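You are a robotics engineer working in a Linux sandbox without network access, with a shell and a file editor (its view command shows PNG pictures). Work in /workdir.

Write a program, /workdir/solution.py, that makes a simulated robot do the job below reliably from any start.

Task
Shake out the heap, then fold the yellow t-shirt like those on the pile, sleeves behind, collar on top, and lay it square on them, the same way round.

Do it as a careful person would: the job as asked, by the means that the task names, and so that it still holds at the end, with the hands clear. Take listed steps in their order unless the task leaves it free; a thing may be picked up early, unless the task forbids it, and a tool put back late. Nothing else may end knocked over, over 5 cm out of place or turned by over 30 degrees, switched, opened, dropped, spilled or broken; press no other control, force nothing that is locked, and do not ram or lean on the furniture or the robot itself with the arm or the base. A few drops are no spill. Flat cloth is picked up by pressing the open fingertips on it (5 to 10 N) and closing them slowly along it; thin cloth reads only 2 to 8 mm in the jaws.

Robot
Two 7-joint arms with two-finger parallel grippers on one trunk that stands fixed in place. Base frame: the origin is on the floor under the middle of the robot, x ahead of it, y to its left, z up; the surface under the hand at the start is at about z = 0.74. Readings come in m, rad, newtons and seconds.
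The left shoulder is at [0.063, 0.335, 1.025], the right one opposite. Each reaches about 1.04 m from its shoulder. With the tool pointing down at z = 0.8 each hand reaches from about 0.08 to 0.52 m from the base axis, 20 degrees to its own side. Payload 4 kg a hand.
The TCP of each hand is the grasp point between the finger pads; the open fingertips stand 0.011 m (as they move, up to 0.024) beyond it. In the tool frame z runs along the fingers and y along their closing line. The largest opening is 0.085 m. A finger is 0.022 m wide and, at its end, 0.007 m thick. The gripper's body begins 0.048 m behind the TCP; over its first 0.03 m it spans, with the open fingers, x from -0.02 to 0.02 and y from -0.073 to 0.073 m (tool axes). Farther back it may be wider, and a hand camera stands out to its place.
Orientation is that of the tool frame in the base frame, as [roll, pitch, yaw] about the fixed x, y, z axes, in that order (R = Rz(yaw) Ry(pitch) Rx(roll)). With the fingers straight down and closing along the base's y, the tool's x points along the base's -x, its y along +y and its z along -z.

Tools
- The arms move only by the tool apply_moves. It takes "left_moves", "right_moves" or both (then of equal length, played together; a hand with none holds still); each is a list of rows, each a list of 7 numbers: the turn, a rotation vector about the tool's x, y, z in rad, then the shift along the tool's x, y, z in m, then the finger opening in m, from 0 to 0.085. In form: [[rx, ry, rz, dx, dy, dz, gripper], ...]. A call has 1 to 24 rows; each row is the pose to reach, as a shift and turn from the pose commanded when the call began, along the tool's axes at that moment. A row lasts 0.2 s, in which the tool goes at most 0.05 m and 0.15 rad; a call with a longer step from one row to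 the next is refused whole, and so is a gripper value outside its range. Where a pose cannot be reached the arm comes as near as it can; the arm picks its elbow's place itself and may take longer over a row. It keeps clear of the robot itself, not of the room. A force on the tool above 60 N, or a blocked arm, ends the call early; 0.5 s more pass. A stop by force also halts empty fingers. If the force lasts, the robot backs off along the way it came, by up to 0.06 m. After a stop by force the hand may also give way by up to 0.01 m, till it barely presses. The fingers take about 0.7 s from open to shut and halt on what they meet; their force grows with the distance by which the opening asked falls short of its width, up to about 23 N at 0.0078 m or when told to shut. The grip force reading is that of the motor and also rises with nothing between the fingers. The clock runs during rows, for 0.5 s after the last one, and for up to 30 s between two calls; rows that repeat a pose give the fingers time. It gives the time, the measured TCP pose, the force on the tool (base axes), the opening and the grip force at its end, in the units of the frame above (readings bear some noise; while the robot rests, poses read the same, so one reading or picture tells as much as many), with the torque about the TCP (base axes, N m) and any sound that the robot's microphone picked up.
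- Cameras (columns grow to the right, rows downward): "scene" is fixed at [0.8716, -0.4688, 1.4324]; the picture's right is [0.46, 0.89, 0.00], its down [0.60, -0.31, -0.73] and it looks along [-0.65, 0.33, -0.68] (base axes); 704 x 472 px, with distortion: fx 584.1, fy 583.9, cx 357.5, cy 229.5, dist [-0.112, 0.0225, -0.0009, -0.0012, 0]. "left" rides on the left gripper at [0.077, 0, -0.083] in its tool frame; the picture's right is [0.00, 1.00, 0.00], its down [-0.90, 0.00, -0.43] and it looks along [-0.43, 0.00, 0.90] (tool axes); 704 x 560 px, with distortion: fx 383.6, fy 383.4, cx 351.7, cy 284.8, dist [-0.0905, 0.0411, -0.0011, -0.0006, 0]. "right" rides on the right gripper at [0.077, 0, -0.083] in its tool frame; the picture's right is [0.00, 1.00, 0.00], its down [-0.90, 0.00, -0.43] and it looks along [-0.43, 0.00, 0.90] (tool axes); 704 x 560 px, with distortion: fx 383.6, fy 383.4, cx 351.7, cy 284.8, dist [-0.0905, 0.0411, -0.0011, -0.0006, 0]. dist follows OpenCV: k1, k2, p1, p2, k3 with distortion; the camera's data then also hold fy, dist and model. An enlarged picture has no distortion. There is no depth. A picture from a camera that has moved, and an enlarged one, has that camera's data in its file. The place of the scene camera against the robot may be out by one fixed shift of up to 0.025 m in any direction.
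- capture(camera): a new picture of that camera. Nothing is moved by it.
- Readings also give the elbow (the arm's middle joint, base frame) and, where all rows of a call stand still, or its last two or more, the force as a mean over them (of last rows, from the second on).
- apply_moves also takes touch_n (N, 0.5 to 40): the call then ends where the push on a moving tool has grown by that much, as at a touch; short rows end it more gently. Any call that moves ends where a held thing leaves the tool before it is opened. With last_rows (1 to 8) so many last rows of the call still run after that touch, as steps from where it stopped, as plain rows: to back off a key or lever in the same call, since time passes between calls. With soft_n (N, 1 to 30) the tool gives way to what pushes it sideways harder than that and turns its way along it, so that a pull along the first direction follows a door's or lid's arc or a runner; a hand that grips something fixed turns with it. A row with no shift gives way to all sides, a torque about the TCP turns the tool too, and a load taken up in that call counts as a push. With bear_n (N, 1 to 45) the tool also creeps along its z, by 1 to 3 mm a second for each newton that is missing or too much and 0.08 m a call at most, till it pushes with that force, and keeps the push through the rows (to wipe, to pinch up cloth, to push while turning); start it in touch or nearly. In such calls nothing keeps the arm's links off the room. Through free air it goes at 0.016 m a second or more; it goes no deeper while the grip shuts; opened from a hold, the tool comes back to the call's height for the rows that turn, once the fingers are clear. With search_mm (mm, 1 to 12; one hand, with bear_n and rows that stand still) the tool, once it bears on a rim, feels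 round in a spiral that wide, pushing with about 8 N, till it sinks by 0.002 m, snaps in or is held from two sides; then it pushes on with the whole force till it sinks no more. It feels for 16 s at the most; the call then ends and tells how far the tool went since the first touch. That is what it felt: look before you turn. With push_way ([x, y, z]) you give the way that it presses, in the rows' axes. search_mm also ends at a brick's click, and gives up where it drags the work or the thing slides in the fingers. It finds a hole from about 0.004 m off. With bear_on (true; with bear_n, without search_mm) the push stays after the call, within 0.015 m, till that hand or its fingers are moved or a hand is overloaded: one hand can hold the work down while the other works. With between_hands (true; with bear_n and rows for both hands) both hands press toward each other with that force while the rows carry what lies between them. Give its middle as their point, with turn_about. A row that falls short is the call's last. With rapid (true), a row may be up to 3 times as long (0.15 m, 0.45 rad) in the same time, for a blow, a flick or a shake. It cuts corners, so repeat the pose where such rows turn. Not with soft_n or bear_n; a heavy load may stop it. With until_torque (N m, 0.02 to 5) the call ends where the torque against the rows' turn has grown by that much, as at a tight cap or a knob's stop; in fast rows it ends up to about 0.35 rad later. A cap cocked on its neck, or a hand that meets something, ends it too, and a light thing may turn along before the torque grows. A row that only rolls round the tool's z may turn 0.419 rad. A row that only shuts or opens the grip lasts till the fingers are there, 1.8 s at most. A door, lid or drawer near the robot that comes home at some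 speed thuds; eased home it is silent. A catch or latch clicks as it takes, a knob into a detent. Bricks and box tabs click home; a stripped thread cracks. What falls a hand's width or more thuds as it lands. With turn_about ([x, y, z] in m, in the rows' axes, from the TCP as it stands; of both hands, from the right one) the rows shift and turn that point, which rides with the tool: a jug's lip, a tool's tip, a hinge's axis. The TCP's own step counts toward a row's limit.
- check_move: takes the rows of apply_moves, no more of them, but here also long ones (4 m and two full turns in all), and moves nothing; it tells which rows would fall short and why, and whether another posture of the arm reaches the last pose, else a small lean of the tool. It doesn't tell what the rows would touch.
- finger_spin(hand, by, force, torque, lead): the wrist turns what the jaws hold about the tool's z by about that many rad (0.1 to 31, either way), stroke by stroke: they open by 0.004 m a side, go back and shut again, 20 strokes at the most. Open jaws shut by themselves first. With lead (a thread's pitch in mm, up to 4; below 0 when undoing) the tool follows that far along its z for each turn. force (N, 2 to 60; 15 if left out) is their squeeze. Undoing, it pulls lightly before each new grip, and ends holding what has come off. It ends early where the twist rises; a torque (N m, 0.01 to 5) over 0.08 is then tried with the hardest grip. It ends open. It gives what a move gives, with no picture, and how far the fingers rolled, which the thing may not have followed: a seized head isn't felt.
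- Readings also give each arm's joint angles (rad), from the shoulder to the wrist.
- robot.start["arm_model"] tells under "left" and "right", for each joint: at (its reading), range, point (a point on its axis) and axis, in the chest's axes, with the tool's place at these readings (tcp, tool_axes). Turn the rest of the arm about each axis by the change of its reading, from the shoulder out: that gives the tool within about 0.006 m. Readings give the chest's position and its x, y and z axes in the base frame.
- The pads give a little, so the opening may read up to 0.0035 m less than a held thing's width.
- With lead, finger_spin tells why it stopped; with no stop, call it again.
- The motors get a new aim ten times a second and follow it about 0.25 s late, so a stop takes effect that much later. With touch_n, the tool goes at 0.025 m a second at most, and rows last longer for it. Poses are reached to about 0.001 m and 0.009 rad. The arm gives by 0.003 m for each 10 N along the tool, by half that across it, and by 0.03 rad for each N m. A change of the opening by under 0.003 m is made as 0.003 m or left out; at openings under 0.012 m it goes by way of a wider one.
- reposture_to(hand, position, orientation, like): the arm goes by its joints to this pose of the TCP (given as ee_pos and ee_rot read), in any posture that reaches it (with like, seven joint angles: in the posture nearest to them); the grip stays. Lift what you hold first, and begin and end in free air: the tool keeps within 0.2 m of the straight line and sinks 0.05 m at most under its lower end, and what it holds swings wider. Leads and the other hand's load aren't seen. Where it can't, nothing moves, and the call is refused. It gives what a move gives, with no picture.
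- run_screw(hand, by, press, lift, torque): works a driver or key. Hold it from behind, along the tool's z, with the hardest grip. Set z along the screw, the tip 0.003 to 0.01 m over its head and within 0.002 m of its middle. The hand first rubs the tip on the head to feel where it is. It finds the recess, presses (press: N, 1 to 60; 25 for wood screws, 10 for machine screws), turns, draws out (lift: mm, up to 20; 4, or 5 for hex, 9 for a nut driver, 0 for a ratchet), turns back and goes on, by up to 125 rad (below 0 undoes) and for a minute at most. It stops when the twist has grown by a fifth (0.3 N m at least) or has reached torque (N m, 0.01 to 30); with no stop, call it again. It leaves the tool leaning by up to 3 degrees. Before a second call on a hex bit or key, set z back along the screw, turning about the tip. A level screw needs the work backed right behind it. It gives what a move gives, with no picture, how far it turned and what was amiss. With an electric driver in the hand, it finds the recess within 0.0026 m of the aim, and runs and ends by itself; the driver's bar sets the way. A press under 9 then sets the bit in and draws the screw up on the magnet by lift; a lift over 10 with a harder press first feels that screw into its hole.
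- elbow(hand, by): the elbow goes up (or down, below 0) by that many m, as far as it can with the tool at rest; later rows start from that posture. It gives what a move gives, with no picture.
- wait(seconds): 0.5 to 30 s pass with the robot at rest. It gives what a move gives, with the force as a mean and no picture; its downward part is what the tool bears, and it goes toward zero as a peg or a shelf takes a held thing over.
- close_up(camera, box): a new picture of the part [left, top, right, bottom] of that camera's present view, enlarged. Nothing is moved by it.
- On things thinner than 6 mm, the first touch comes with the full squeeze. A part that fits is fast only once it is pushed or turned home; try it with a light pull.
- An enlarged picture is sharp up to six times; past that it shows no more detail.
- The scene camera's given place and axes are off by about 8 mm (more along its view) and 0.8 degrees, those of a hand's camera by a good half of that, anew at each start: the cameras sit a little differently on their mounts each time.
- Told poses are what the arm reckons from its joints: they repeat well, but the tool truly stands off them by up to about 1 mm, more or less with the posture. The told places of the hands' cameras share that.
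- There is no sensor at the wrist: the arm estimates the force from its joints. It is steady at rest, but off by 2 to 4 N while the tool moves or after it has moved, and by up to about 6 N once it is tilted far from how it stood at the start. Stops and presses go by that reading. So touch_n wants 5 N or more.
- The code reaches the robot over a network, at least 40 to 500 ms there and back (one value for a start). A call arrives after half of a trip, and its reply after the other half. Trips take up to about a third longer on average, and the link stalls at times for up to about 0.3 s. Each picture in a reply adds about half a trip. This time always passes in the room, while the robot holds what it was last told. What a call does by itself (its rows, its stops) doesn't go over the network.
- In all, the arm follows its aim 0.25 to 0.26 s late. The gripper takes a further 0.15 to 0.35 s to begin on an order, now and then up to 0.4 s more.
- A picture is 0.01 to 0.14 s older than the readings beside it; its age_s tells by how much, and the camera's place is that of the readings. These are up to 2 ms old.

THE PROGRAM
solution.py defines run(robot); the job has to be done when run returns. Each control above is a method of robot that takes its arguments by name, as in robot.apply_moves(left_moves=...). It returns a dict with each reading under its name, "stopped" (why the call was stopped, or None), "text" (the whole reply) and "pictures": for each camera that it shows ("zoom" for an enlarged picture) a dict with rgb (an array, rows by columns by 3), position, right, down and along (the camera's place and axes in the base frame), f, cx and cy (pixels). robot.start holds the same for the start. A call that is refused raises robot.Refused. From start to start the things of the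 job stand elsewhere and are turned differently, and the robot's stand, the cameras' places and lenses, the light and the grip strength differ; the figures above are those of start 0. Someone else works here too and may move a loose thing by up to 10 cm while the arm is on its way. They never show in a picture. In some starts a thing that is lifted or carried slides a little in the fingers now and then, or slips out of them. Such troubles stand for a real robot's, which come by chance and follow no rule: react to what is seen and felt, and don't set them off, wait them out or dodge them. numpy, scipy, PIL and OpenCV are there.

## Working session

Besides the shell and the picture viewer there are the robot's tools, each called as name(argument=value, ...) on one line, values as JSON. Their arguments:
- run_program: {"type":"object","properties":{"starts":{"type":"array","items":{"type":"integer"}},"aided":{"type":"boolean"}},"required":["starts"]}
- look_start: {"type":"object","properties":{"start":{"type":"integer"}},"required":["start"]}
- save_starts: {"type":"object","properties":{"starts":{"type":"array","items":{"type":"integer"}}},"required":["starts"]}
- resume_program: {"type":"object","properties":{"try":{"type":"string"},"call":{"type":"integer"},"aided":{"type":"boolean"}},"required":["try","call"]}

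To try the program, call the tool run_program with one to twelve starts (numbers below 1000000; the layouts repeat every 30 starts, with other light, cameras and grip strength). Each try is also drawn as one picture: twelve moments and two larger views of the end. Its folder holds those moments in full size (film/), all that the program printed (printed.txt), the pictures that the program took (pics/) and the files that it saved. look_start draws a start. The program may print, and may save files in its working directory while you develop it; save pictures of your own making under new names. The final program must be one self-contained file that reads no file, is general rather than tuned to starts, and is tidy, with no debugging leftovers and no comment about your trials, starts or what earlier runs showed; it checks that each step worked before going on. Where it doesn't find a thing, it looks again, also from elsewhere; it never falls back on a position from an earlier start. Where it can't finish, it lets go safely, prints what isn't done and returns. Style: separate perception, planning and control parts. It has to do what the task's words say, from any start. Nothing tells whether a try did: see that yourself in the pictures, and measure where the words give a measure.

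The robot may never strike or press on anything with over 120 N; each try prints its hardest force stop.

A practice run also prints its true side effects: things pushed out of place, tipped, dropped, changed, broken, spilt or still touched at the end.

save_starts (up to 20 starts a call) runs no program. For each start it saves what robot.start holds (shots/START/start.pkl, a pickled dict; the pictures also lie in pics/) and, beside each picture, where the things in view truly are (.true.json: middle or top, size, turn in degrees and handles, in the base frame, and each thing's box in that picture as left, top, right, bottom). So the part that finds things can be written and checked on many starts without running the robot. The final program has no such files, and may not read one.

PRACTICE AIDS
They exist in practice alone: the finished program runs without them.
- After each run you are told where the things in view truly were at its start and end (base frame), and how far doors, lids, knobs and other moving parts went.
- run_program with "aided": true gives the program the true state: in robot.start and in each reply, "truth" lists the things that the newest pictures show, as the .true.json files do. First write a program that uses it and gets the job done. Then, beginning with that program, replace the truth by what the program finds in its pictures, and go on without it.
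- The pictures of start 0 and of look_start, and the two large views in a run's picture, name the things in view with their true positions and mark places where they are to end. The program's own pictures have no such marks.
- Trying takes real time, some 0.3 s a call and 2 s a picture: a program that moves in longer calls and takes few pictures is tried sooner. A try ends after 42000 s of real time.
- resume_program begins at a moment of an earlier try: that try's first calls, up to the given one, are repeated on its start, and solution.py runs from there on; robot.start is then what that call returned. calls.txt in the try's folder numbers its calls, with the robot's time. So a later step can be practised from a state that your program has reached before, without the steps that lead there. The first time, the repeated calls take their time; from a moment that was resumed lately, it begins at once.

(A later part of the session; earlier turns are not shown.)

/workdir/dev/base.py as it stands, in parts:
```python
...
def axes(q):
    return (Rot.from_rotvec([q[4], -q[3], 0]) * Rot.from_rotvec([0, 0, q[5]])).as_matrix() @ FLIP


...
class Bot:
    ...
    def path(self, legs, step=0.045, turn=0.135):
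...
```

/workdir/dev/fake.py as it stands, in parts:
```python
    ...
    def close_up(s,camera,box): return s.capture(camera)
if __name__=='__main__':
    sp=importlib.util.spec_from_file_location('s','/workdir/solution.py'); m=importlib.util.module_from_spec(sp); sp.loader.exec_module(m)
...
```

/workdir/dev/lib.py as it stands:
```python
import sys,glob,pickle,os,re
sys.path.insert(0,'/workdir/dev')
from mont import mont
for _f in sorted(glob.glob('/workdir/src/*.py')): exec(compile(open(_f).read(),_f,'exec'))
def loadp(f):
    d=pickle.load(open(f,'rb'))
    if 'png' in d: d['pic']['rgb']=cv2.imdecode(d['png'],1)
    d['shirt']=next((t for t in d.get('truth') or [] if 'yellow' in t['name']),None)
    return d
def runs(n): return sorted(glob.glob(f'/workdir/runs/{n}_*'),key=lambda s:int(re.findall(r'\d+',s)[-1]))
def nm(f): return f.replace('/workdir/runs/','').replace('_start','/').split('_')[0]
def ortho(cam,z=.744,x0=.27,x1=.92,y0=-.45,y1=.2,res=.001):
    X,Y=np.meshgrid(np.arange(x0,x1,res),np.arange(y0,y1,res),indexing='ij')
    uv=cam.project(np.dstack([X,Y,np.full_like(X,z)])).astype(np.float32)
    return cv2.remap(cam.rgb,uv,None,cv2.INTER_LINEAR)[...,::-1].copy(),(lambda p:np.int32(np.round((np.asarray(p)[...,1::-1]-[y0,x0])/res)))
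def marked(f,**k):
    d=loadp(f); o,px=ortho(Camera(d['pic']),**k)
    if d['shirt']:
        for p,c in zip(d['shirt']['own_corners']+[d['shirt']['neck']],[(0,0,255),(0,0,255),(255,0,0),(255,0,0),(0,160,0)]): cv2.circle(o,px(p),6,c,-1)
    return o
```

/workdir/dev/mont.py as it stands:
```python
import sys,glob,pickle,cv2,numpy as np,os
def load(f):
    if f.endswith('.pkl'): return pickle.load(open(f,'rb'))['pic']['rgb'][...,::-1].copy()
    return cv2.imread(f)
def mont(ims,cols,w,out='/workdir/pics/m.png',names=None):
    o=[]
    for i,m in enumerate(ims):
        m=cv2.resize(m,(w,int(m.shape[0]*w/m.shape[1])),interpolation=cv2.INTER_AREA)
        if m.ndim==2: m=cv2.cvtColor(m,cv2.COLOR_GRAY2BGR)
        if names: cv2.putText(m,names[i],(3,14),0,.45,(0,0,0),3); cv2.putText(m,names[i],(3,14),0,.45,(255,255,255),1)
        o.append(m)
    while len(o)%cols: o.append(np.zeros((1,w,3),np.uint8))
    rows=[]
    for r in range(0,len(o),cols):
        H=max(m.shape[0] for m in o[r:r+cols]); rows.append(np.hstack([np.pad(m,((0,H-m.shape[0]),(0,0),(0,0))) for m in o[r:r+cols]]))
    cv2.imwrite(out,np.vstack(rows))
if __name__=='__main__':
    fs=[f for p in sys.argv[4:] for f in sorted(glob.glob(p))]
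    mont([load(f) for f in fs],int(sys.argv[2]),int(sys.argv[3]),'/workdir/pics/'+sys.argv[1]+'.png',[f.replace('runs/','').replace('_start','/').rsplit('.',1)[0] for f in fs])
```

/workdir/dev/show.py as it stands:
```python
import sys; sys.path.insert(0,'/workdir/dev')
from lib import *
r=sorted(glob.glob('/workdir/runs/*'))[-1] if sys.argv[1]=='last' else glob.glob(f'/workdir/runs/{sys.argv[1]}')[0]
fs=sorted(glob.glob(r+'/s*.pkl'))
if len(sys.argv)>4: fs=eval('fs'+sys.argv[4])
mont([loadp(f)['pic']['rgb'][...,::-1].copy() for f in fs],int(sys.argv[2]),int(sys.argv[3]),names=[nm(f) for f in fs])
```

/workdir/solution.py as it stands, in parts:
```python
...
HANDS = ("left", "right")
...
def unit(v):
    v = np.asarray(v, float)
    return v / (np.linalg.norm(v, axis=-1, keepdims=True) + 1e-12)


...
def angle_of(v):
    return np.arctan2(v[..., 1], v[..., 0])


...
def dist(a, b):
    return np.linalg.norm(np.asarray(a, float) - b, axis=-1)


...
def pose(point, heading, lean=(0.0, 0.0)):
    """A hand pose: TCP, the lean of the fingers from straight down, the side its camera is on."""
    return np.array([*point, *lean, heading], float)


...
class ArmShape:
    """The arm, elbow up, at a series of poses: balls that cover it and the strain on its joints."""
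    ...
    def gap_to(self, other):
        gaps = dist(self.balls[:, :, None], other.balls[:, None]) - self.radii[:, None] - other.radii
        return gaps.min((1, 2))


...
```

```bash
cd /workdir && python3 dev/show.py last 4 480 '[4:]' && grep -v "look t\|calibrate" $(ls -d runs/* | tail -1)/log.txt | cut -c1-220
```

```text
#1 wait run t=156.0 real=1 rows= 
#3 capture run t=None real=4 {'top_z': 0.762, 'own_corners': [[0.675, -0.282, 0.745], [0.668, 0.03, 0.753], [0.372, 0.108, 0.757], [0.377, -0.355, 0.749]], 'lies_open': 0.75, 'neck': [0.44, -0.121, 0.746]}
#5 capture run t=None real=7 {'top_z': 0.762, 'own_corners': [[0.675, -0.282, 0.745], [0.668, 0.03, 0.753], [0.372, 0.108, 0.757], [0.377, -0.355, 0.749]], 'lies_open': 0.75, 'neck': [0.44, -0.121, 0.746]}
#7 capture run t=None real=10 {'top_z': 0.762, 'own_corners': [[0.675, -0.282, 0.745], [0.668, 0.03, 0.753], [0.372, 0.108, 0.757], [0.377, -0.355, 0.749]], 'lies_open': 0.75, 'neck': [0.44, -0.121, 0.746]}
#9 capture run t=None real=13 {'top_z': 0.762, 'own_corners': [[0.675, -0.282, 0.745], [0.668, 0.03, 0.753], [0.372, 0.108, 0.757], [0.377, -0.355, 0.749]], 'lies_open': 0.75, 'neck': [0.44, -0.121, 0.746]}
mount [0.0012, 0.0, -0.0134, 0.0016, 0.0013, 0.0098, -0.0017] [107, 135, 57, 232, 148, 195] [33, 76, 9, 232, 2, 17]
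#11 close_up run t=None real=18 {'top_z': 0.762, 'own_corners': [[0.675, -0.282, 0.745], [0.668, 0.03, 0.753], [0.372, 0.108, 0.757], [0.377, -0.355, 0.749]], 'lies_open': 0.75, 'neck': [0.44, -0.121, 0.746]}
plan 0.1971 0.0009 [[-6.0, 2.0, 91.0], [7.0, -37.0, -1.0]] [[-6.0, -0.0, 91.0], [6.0, -34.0, -0.0]]
#12 apply_moves pinch t=185.8 real=28 rows=7 l[0.6641, 0.0175, 0.8628] F[-0.2, 0.9, 0.5] w0.0307 r[0.6703, -0.2665, 0.865] F[1.2, 0.2, -0.2] w0.03 
#13 apply_moves pinch t=189.7 real=49 rows=10 l[0.6582, 0.0162, 0.7662] F[0.5, 1.3, 4.9] w0.0029 r[0.6631, -0.2686, 0.7657] F[1.7, -0.4, 2.9] w0.0043 
#14 apply_moves go t=193.8 real=83 rows=14 l[0.6804, -0.3348, 1.19] F[0.9, 0.4, 3.7] w0.0024 r[0.408, -0.3398, 1.2026] F[-0.9, 0.2, -0.2] w0.0041 
#15 apply_moves go t=200.8 real=141 rows=18 l[0.707, 0.0823, 0.7655] F[0.0, -1.2, 3.9] w0.0024 r[0.419, 0.0918, 0.7671] F[0.3, -0.6, 0.5] w0.0041 
#16 apply_moves release t=203.3 real=154 rows=7 l[0.7021, 0.1339, 0.8467] F[-0.4, -0.3, 3.2] w0.0276 r[0.4146, 0.1395, 0.8492] F[0.1, 0.9, -0.3] w0.0281 
#18 close_up run t=None real=157 {'top_z': 0.766, 'own_corners': [[0.409, 0.098, 0.754], [0.727, 0.083, 0.748], [0.797, -0.263, 0.748], [0.329, -0.236, 0.747]], 'lies_open': 0.96, 'neck': [0.558, -0.323, 0.744]}
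plan 0.0202 0.0006 [[6.0, -0.0, 88.0], [-30.0, 1.0, 88.0]] [[6.0, -7.0, -94.0], [-30.0, 1.0, -93.0]]
#19 apply_moves pinch t=217.2 real=168 rows=7 l[0.4168, 0.0799, 0.8646] F[0.0, 2.1, 1.3] w0.0324 r[0.336, -0.2114, 0.8653] F[0.5, -0.7, 0.3] w0.0319 
#20 apply_moves pinch t=222.8 real=195 rows=10 l[0.4272, 0.08, 0.7658] F[-0.5, 0.3, 7.0] w0.0029 r[0.3445, -0.2118, 0.7663] F[0.1, -0.2, 3.2] w0.0029 
#21 apply_moves go t=227.0 real=226 rows=12 l[0.5368, 0.0749, 0.7731] F[-0.4, 1.3, 2.4] w0.0029 r[0.5936, -0.2269, 0.7725] F[0.0, 0.6, 0.8] w0.0029 
#22 apply_moves release t=230.8 real=239 rows=7 l[0.5802, 0.0735, 0.856] F[-0.3, -1.3, 3.5] w0.0276 r[0.6278, -0.229, 0.8296] F[1.2, 0.5, 0.6] w0.0276 SHORT 0.029 [0.131, 1.386, -0.01, 0.199, -0.079, 2.068, -1.768]  righ
#24 close_up run t=None real=243 {'top_z': 0.767, 'own_corners': [[0.537, 0.097, 0.756], [0.725, 0.086, 0.748], [0.797, -0.261, 0.748], [0.593, -0.242, 0.757]], 'lies_open': 0.75, 'neck': [0.556, -0.323, 0.743]}
plan 0.1677 0.0035 [[-4.0, -6.0, 91.0], [30.0, -2.0, 88.0]] [[1.0, 12.0, -106.0], [32.0, -4.0, -94.0]]
#25 apply_moves pinch t=245.2 real=253 rows=7 l[0.7231, 0.0723, 0.8648] F[1.2, 0.1, 0.7] w0.0319 r[0.787, -0.252, 0.8686] F[-0.3, -0.3, 0.3] w0.0324  right hand out of reach, approached as far as the arm can: row 7 (row 
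#26 apply_moves pinch t=249.6 real=271 rows=10 l[0.7182, 0.07, 0.7666] F[0.9, 0.5, 5.4] w0.0029 r[0.7843, -0.2521, 0.7674] F[0.2, -0.2, 3.3] w0.0024 
#27 apply_moves go t=253.2 real=303 rows=12 l[0.6111, 0.0729, 0.7736] F[0.8, 1.1, 3.1] w0.0029 r[0.515, -0.2333, 0.7719] F[-1.4, 0.0, -0.6] w0.0024 
#28 apply_moves release t=255.8 real=320 rows=7 l[0.5662, 0.0738, 0.8571] F[0.9, -0.4, 1.0] w0.0281 r[0.4679, -0.2294, 0.8547] F[0.2, -1.9, -1.6] w0.0283 
#30 close_up run t=None real=324 {'top_z': 0.766, 'own_corners': [[0.543, 0.098, 0.756], [0.614, 0.088, 0.755], [0.519, -0.24, 0.761], [0.593, -0.24, 0.756]], 'lies_open': 0.53, 'neck': [0.556, -0.323, 0.743]}
plan 0.2572 0.0024 [[21.0, 5.0, -16.0], [18.0, -36.0, 5.0]] [[1.0, 13.0, -3.0], [4.0, -7.0, -0.0]]
#31 apply_moves pinch t=269.6 real=333 rows=6 l[0.4673, -0.3011, 0.8663] F[1.1, 1.6, 2.5] w0.0377 r[0.6302, -0.3208, 0.8668] F[0.7, 0.7, 0.6] w0.0377 
#32 apply_moves pinch t=273.9 real=364 rows=10 l[0.4696, -0.2939, 0.7681] F[1.3, -0.6, 6.5] w0.0007 r[0.6311, -0.3131, 0.7681] F[-0.1, -0.4, 4.4] w0.0036 
#33 apply_moves go t=278.6 real=411 rows=18 l[0.4782, -0.2029, 0.8857] F[0.0, 0.9, 1.6] w0.0 SHORT 0.284 [1.227, 0.885, 0.571, 1.136, -0.379, 0.979, -0.642] r[0.6363, -0.2145, 0.8983] F[-0.3, -0.8, -0.7] w0.0031 SHORT 0.
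#34 apply_moves release t=280.5 real=424 rows=7 l[0.4772, -0.2031, 0.8881] F[-0.1, 0.5, 1.4] w0.0281 SHORT 0.086 [1.229, 0.881, 0.571, 1.134, -0.375, 0.983, -0.644] r[0.6385, -0.2098, 0.9138] F[0.5, -1.2, -0.4] w0.0283 S
#35 apply_moves look_at t=283.6 real=428 rows=7 l[0.3984, 0.3201, 1.0188] F[0.4, 1.0, 3.7] w0.0852 r[0.47, -0.0159, 1.1006] F[-0.5, -0.3, 0.3] w0.0847 
#36 close_up bundle t=None real=429 {'top_z': 0.766, 'own_corners': [[0.543, 0.095, 0.756], [0.614, 0.084, 0.755], [0.519, -0.233, 0.764], [0.596, -0.246, 0.753]], 'lies_open': 0.53, 'neck': [0.561, -0.312, 0.742]}
bundle [0.5664, -0.0954] 87.4157 0.1935 0.3912
#37 apply_moves look_at t=287.2 real=431 rows=8 l[0.4002, 0.3199, 1.0197] F[0.4, 1.2, 2.6] w0.0852 r[0.3805, -0.5597, 1.0988] F[0.3, -1.4, -0.1] w0.0847 
#38 close_up run t=None real=432 {'top_z': 0.766, 'own_corners': [[0.543, 0.095, 0.756], [0.614, 0.084, 0.755], [0.519, -0.233, 0.764], [0.596, -0.246, 0.753]], 'lies_open': 0.53, 'neck': [0.561, -0.312, 0.742]}
plan 0.1874 0.001 [[21.0, 8.0, -52.0], [22.0, -32.0, -125.0]] [[-13.0, 16.0, 42.0], [13.0, 22.0, -31.0]]
#39 apply_moves pinch t=298.9 real=445 rows=6 l[0.4646, -0.278, 0.8707] F[0.4, 1.1, 3.4] w0.0461 r[0.6453, -0.2684, 0.8695] F[0.4, -0.6, -0.1] w0.0461 
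#40 apply_moves pinch t=307.6 real=497 rows=10 l[0.4716, -0.2735, 0.7677] F[1.1, 2.4, 5.1] w0.0067 r[0.6409, -0.2624, 0.7668] F[1.8, 0.5, 2.1] w0.0036 
#41 capture run t=None real=503 {'top_z': 0.768, 'own_corners': [[0.543, 0.095, 0.756], [0.614, 0.084, 0.755], [0.52, -0.233, 0.764], [0.595, -0.247, 0.752]], 'lies_open': 0.52, 'neck': [0.564, -0.319, 0.742]}
#42 apply_moves go t=315.2 real=581 rows=24 l[0.547, -0.3523, 1.1942] F[-0.7, -0.3, 2.6] w0.0041 r[0.6256, -0.4823, 1.1812] F[0.6, -0.4, -0.9] w0.0031 
#43 apply_moves go t=317.4 real=607 rows=5 l[0.6083, -0.4338, 1.1873] F[1.0, -0.9, 4.5] w0.0041 r[0.6469, -0.5904, 1.1777] F[-0.2, -0.1, -1.0] w0.0031 
#44 capture run t=None real=614 {'top_z': 1.19, 'own_corners': [[0.701, -0.514, 0.825], [0.688, -0.559, 0.824], [0.664, -0.473, 1.108], [0.661, -0.542, 1.135]], 'lies_open': 0.13, 'neck': [0.59, -0.52, 1.142]}
#45 capture run t=None real=622 {'top_z': 1.19, 'own_corners': [[0.693, -0.507, 0.822], [0.694, -0.556, 0.824], [0.664, -0.473, 1.108], [0.661, -0.542, 1.135]], 'lies_open': 0.12, 'neck': [0.59, -0.52, 1.143]}
#46 capture run t=None real=630 {'top_z': 1.19, 'own_corners': [[0.691, -0.506, 0.822], [0.698, -0.552, 0.825], [0.664, -0.473, 1.108], [0.661, -0.542, 1.135]], 'lies_open': 0.12, 'neck': [0.59, -0.52, 1.142]}
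#47 apply_moves go t=325.4 real=699 rows=20 l[0.2786, -0.5239, 0.855] F[0.2, 0.5, 4.1] w0.0041 SHORT 0.044 [1.484, 1.225, 0.278, 0.585, 0.073, 0.731, 0.693] r[0.3273, -0.676, 0.8398] F[0.8, 0.0, -0.9] w0.0031 SHORT 0.023
#48 apply_moves release t=328.5 real=723 rows=7 l[0.241, -0.503, 0.9358] F[0.6, 0.2, 4.1] w0.0281 r[0.2976, -0.6993, 0.9247] F[0.0, -0.4, -1.2] w0.0283 
#49 apply_moves look_at t=332.1 real=729 rows=10 l[0.3984, 0.3204, 1.0192] F[0.6, 0.8, 1.7] w0.0852 r[0.3508, -0.5678, 1.0994] F[0.7, -0.4, -0.8] w0.0852 
#50 close_up run t=None real=730 {'top_z': 0.809, 'own_corners': [[0.61, -0.515, 0.75], [0.623, -0.582, 0.754], [0.325, -0.553, 0.795], [0.326, -0.627, 0.77]], 'lies_open': 0.47, 'neck': [0.283, -0.617, 0.697]}
#51 apply_moves run t=336.9 real=732 rows=5 l[0.5003, -0.1997, 0.8987] F[1.4, 1.2, 4.8] w0.0852 
#52 capture run t=None real=734 {'top_z': 0.809, 'own_corners': [[0.61, -0.515, 0.75], [0.623, -0.582, 0.754], [0.325, -0.553, 0.795], [0.326, -0.627, 0.77]], 'lies_open': 0.47, 'neck': [0.283, -0.617, 0.697]}
```

View /workdir/pics/m.png

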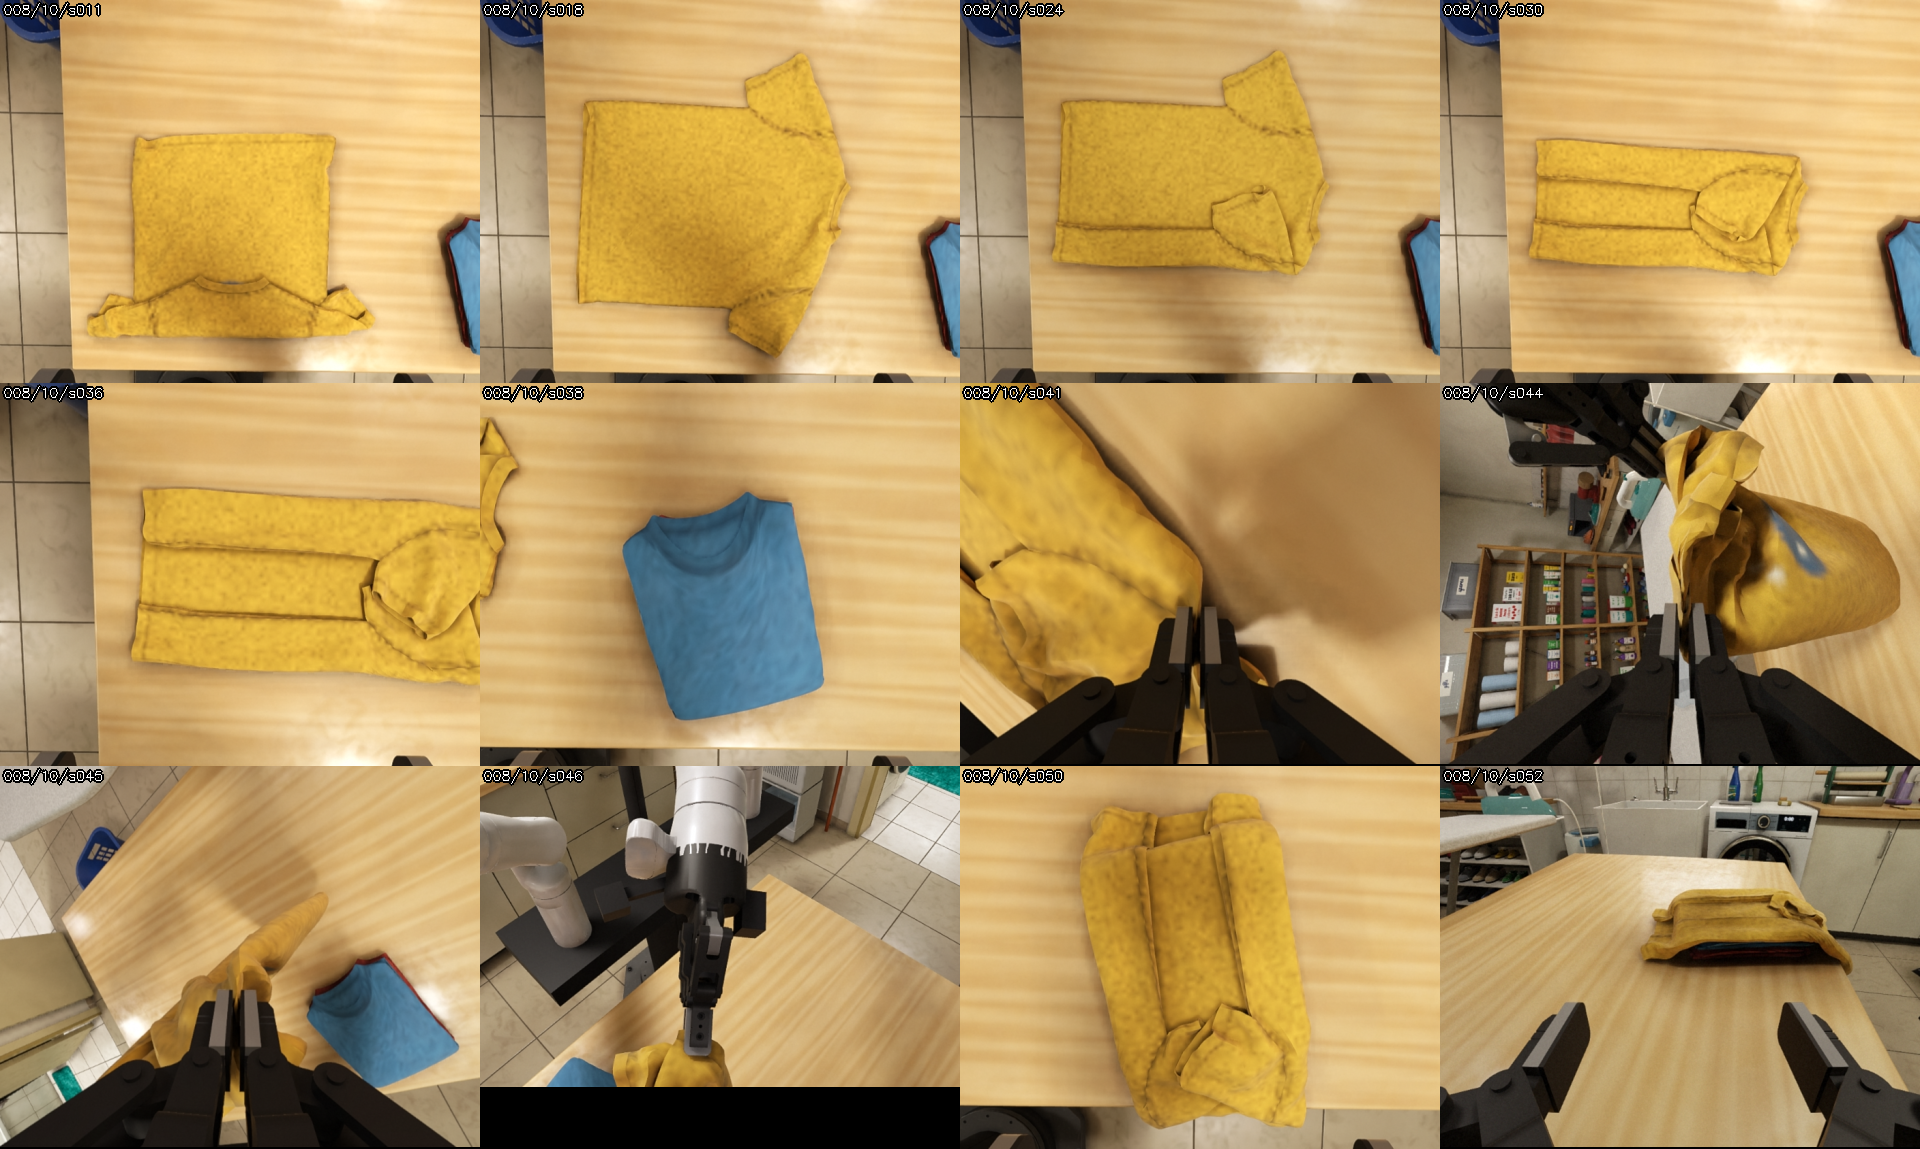

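```bash
cd /workdir && grep -E "^#(22|25|33|34|47) " runs/008_start10/log.txt; grep -E "^ *(68|71|79|80|93)\b" runs/008_start10/calls.txt | cut -c1-400; python3 - <<'E'
import pickle
d=pickle.load(open('/workdir/shots/2/start.pkl','rb'))
import numpy as np
for h in ('left','right'):
    print(h, d['arm_model'][h])
E
```

```text
#22 apply_moves release t=230.8 real=239 rows=7 l[0.5802, 0.0735, 0.856] F[-0.3, -1.3, 3.5] w0.0276 r[0.6278, -0.229, 0.8296] F[1.2, 0.5, 0.6] w0.0276 SHORT 0.029 [0.131, 1.386, -0.01, 0.199, -0.079, 2.068, -1.768]  right hand out of reach, approached as far as the arm can: row 7 (row 7: joint 6 at its end (1 is at the shoulder); short by 0.029 m and 0.0 rad)
#25 apply_moves pinch t=245.2 real=253 rows=7 l[0.7231, 0.0723, 0.8648] F[1.2, 0.1, 0.7] w0.0319 r[0.787, -0.252, 0.8686] F[-0.3, -0.3, 0.3] w0.0324  right hand out of reach, approached as far as the arm can: row 7 (row 7: joint 4 at its end (1 is at the shoulder); short by 0.006 m and 0.017 rad)
#33 apply_moves go t=278.6 real=411 rows=18 l[0.4782, -0.2029, 0.8857] F[0.0, 0.9, 1.6] w0.0 SHORT 0.284 [1.227, 0.885, 0.571, 1.136, -0.379, 0.979, -0.642] r[0.6363, -0.2145, 0.8983] F[-0.3, -0.8, -0.7] w0.0031 SHORT 0.291 [0.396, 0.871, 0.567, 1.084, -0.515, 1.391, 0.087]  left hand out of reach, approached as far as the arm can: row 6 (row 6: the arm would meet the other arm; short by 0.009 m and 0.017 rad)
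#34 apply_moves release t=280.5 real=424 rows=7 l[0.4772, -0.2031, 0.8881] F[-0.1, 0.5, 1.4] w0.0281 SHORT 0.086 [1.229, 0.881, 0.571, 1.134, -0.375, 0.983, -0.644] r[0.6385, -0.2098, 0.9138] F[0.5, -1.2, -0.4] w0.0283 SHORT 0.071 [0.398, 0.864, 0.567, 1.044, -0.508, 1.433, 0.066]  left hand out of reach, approached as far as the arm can: row 4 (row 4: the arm would meet the other arm; short by 0.015 m and 0.0 rad)
#47 apply_moves go t=325.4 real=699 rows=20 l[0.2786, -0.5239, 0.855] F[0.2, 0.5, 4.1] w0.0041 SHORT 0.044 [1.484, 1.225, 0.278, 0.585, 0.073, 0.731, 0.693] r[0.3273, -0.676, 0.8398] F[0.8, 0.0, -0.9] w0.0031 SHORT 0.023 [1.292, -1.197, 1.778, 1.653, 0.763, 1.265, -0.136]  left hand out of reach, approached as far as the arm can: row 19 (row 19: the arm would meet the other arm; short by 0.02 m and 0.0 rad)
68 230.8 s apply_moves
71 245.2 s apply_moves
79 278.6 s apply_moves
80 280.5 s apply_moves
93 325.4 s apply_moves
left {'at': [0.67457, 0.80495, 0.06266, 0.53407, -0.04782, 1.80275, 2.50123], 'range': [[-3.05433, 3.05433], [-2.19911, 2.19911], [-3.05433, 3.05433], [0.03491, 2.53073], [-3.05433, 3.05433], [-2.04204, 2.04204], [-3.05433, 3.05433]], 'point': [[0.06, 0.33, -0.1284], [0.0634, 0.3342, 0.0], [0.1858, 0.2445, 0.1458], [0.3004, 0.1446, 0.2913], [0.4592, 0.0181, 0.3391], [0.5416, -0.0438, 0.3635], [0.5415, -0.0442, 0.196]], 'axis': [[0.0, 0.0, -1.0], [0.6246, 0.781, 0.0], [0.5629, -0.4502, 0.6931], [0.5894, 0.8066, 0.0452], [0.7795, -0.5825, 0.2303], [0.5989, 0.8008, -0.0013], [-0.0004, -0.0013, -1.0]], 'slides': [False, False, False, False, False, False, False], 'tcp': [0.5414, -0.0443, 0.054], 'tool_axes': [[-1.0, 0.0017, 0.0004], [0.0017, 1.0, -0.0013], [-0.0004, -0.0013, -1.0]]}
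right {'at': [0.10821, 0.42883, 0.75136, 1.48685, -0.29548, 1.34268, -2.47697], 'range': [[-3.05433, 3.05433], [-2.19911, 2.19911], [-3.05433, 3.05433], [0.03491, 2.53073], [-3.05433, 3.05433], [-2.04204, 2.04204], [-3.05433, 3.05433]], 'point': [[0.06, -0.33, -0.1284], [0.0606, -0.3353, 0.0], [0.1482, -0.3322, 0.1913], [0.2386, -0.3177, 0.3809], [0.4018, -0.4379, 0.3318], [0.4831, -0.5014, 0.3078], [0.4832, -0.5013, 0.1404]], 'axis': [[0.0, 0.0, 1.0], [-0.108, 0.9941, 0.0], [-0.4134, -0.0449, -0.9095], [0.5382, 0.7936, -0.2838], [-0.7665, 0.6009, 0.2266], [0.6169, 0.787, -0.0002], [0.0005, -0.0002, 1.0]], 'slides': [False, False, False, False, False, False, False], 'tcp': [0.4831, -0.5012, -0.0017], 'tool_axes': [[-1.0, 0.0003, 0.0005], [0.0003, 1.0, 0.0002], [-0.0005, 0.0002, -1.0]]}
```

```bash
cd /workdir && cat > dev/fk.py <<'E'
import sys; sys.path.insert(0,'/workdir/dev')
from lib import *
AM=pickle.load(open('/workdir/shots/2/start.pkl','rb'))['arm_model']
def fk(h,q):
    m=AM[h]; P=np.array(m['point']+[m['tcp']]); A=np.array(m['axis']); T=np.array(m['tool_axes']).T
    for i in range(7):
        R=Rotation.from_rotvec(A[i]*(q[i]-m['at'][i])).as_matrix()
        P[i+1:]=(P[i+1:]-P[i])@R.T+P[i]; A[i+1:]=A[i+1:]@R.T; T=R@T
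    return P+[0,0,1.0247],T
def topose(p,axes):
    lean = unit(axes[:2, 2]) * np.arccos(np.clip(-axes[2, 2], -1, 1))
    return pose(p,angle_of(Rotation.from_rotvec([-lean[1], lean[0], 0]).apply(axes[:, 0])),lean)
def segs(h,q):
    P,T=fk(h,q); t=P[7]; L=lambda *v:t+T@v
    return {'upper':(P[1],P[3]),'fore':(P[3],P[5]),'wrist':(P[5],P[6]),'grip':(P[6],L(0,0,-.05)),'fing':(L(0,0,-.05),t),'cam':(L(.077,0,-.083),L(.077,0,-.11)),'vis':(L(.055,0,-.15),L(.055,0,-.18))}
def sd(a,b):
    s=np.linspace(0,1,40)[:,None]; return dist((a[0]+s*(a[1]-a[0]))[:,None],b[0]+s*(b[1]-b[0])).min()
def report(ql,qr):
    A,B=segs('left',ql),segs('right',qr)
    print(sorted((round(float(sd(a,b)),3),i,j) for i,a in A.items() for j,b in B.items())[:5])
    S=[ArmShape(h,topose(fk(h,q)[0][7],fk(h,q)[1])[None]) for h,q in zip(HANDS,(ql,qr))]
    print('  model gap',S[0].gap_to(S[1]),'elbow true/model',[np.round([fk(h,q)[0][3],s.balls[0,-1]],2).tolist() for h,q,s in zip(HANDS,(ql,qr),S)])
if __name__=='__main__':
    report([1.227, 0.885, 0.571, 1.136, -0.379, 0.979, -0.642],[0.396, 0.871, 0.567, 1.084, -0.515, 1.391, 0.087])
    report([1.229, 0.881, 0.571, 1.134, -0.375, 0.983, -0.644],[0.398, 0.864, 0.567, 1.044, -0.508, 1.433, 0.066])
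    report([1.484, 1.225, 0.278, 0.585, 0.073, 0.731, 0.693],[1.292, -1.197, 1.778, 1.653, 0.763, 1.265, -0.136])
E
python3 dev/fk.py; grep -rl check_move runs/*/solution.py; grep -h -i -A6 "check" runs/002_start1/printed.txt | head -30
```

```text
[(0.105, 'fore', 'fore'), (0.105, 'wrist', 'fore'), (0.113, 'cam', 'grip'), (0.113, 'fore', 'upper'), (0.116, 'cam', 'fing')]
  model gap [0.03788651] elbow true/model [[[0.18, 0.02, 1.29], [0.24, 0.07, 1.3]], [[0.36, -0.21, 1.29], [0.37, -0.29, 1.31]]]
[(0.107, 'fore', 'fore'), (0.107, 'wrist', 'fore'), (0.113, 'fore', 'upper'), (0.114, 'cam', 'grip'), (0.115, 'cam', 'fing')]
  model gap [0.03727665] elbow true/model [[[0.18, 0.02, 1.29], [0.24, 0.07, 1.3]], [[0.36, -0.21, 1.3], [0.37, -0.28, 1.31]]]
[(0.123, 'fore', 'upper'), (0.125, 'wrist', 'upper'), (0.157, 'vis', 'upper'), (0.161, 'fing', 'fing'), (0.178, 'fing', 'grip')]
  model gap [0.10394415] elbow true/model [[[0.1, -0.06, 1.17], [0.12, -0.06, 1.16]], [[-0.03, -0.71, 1.18], [0.17, -0.59, 1.34]]]grep: runs/002_start1/printed.txt: No such file or directory
```

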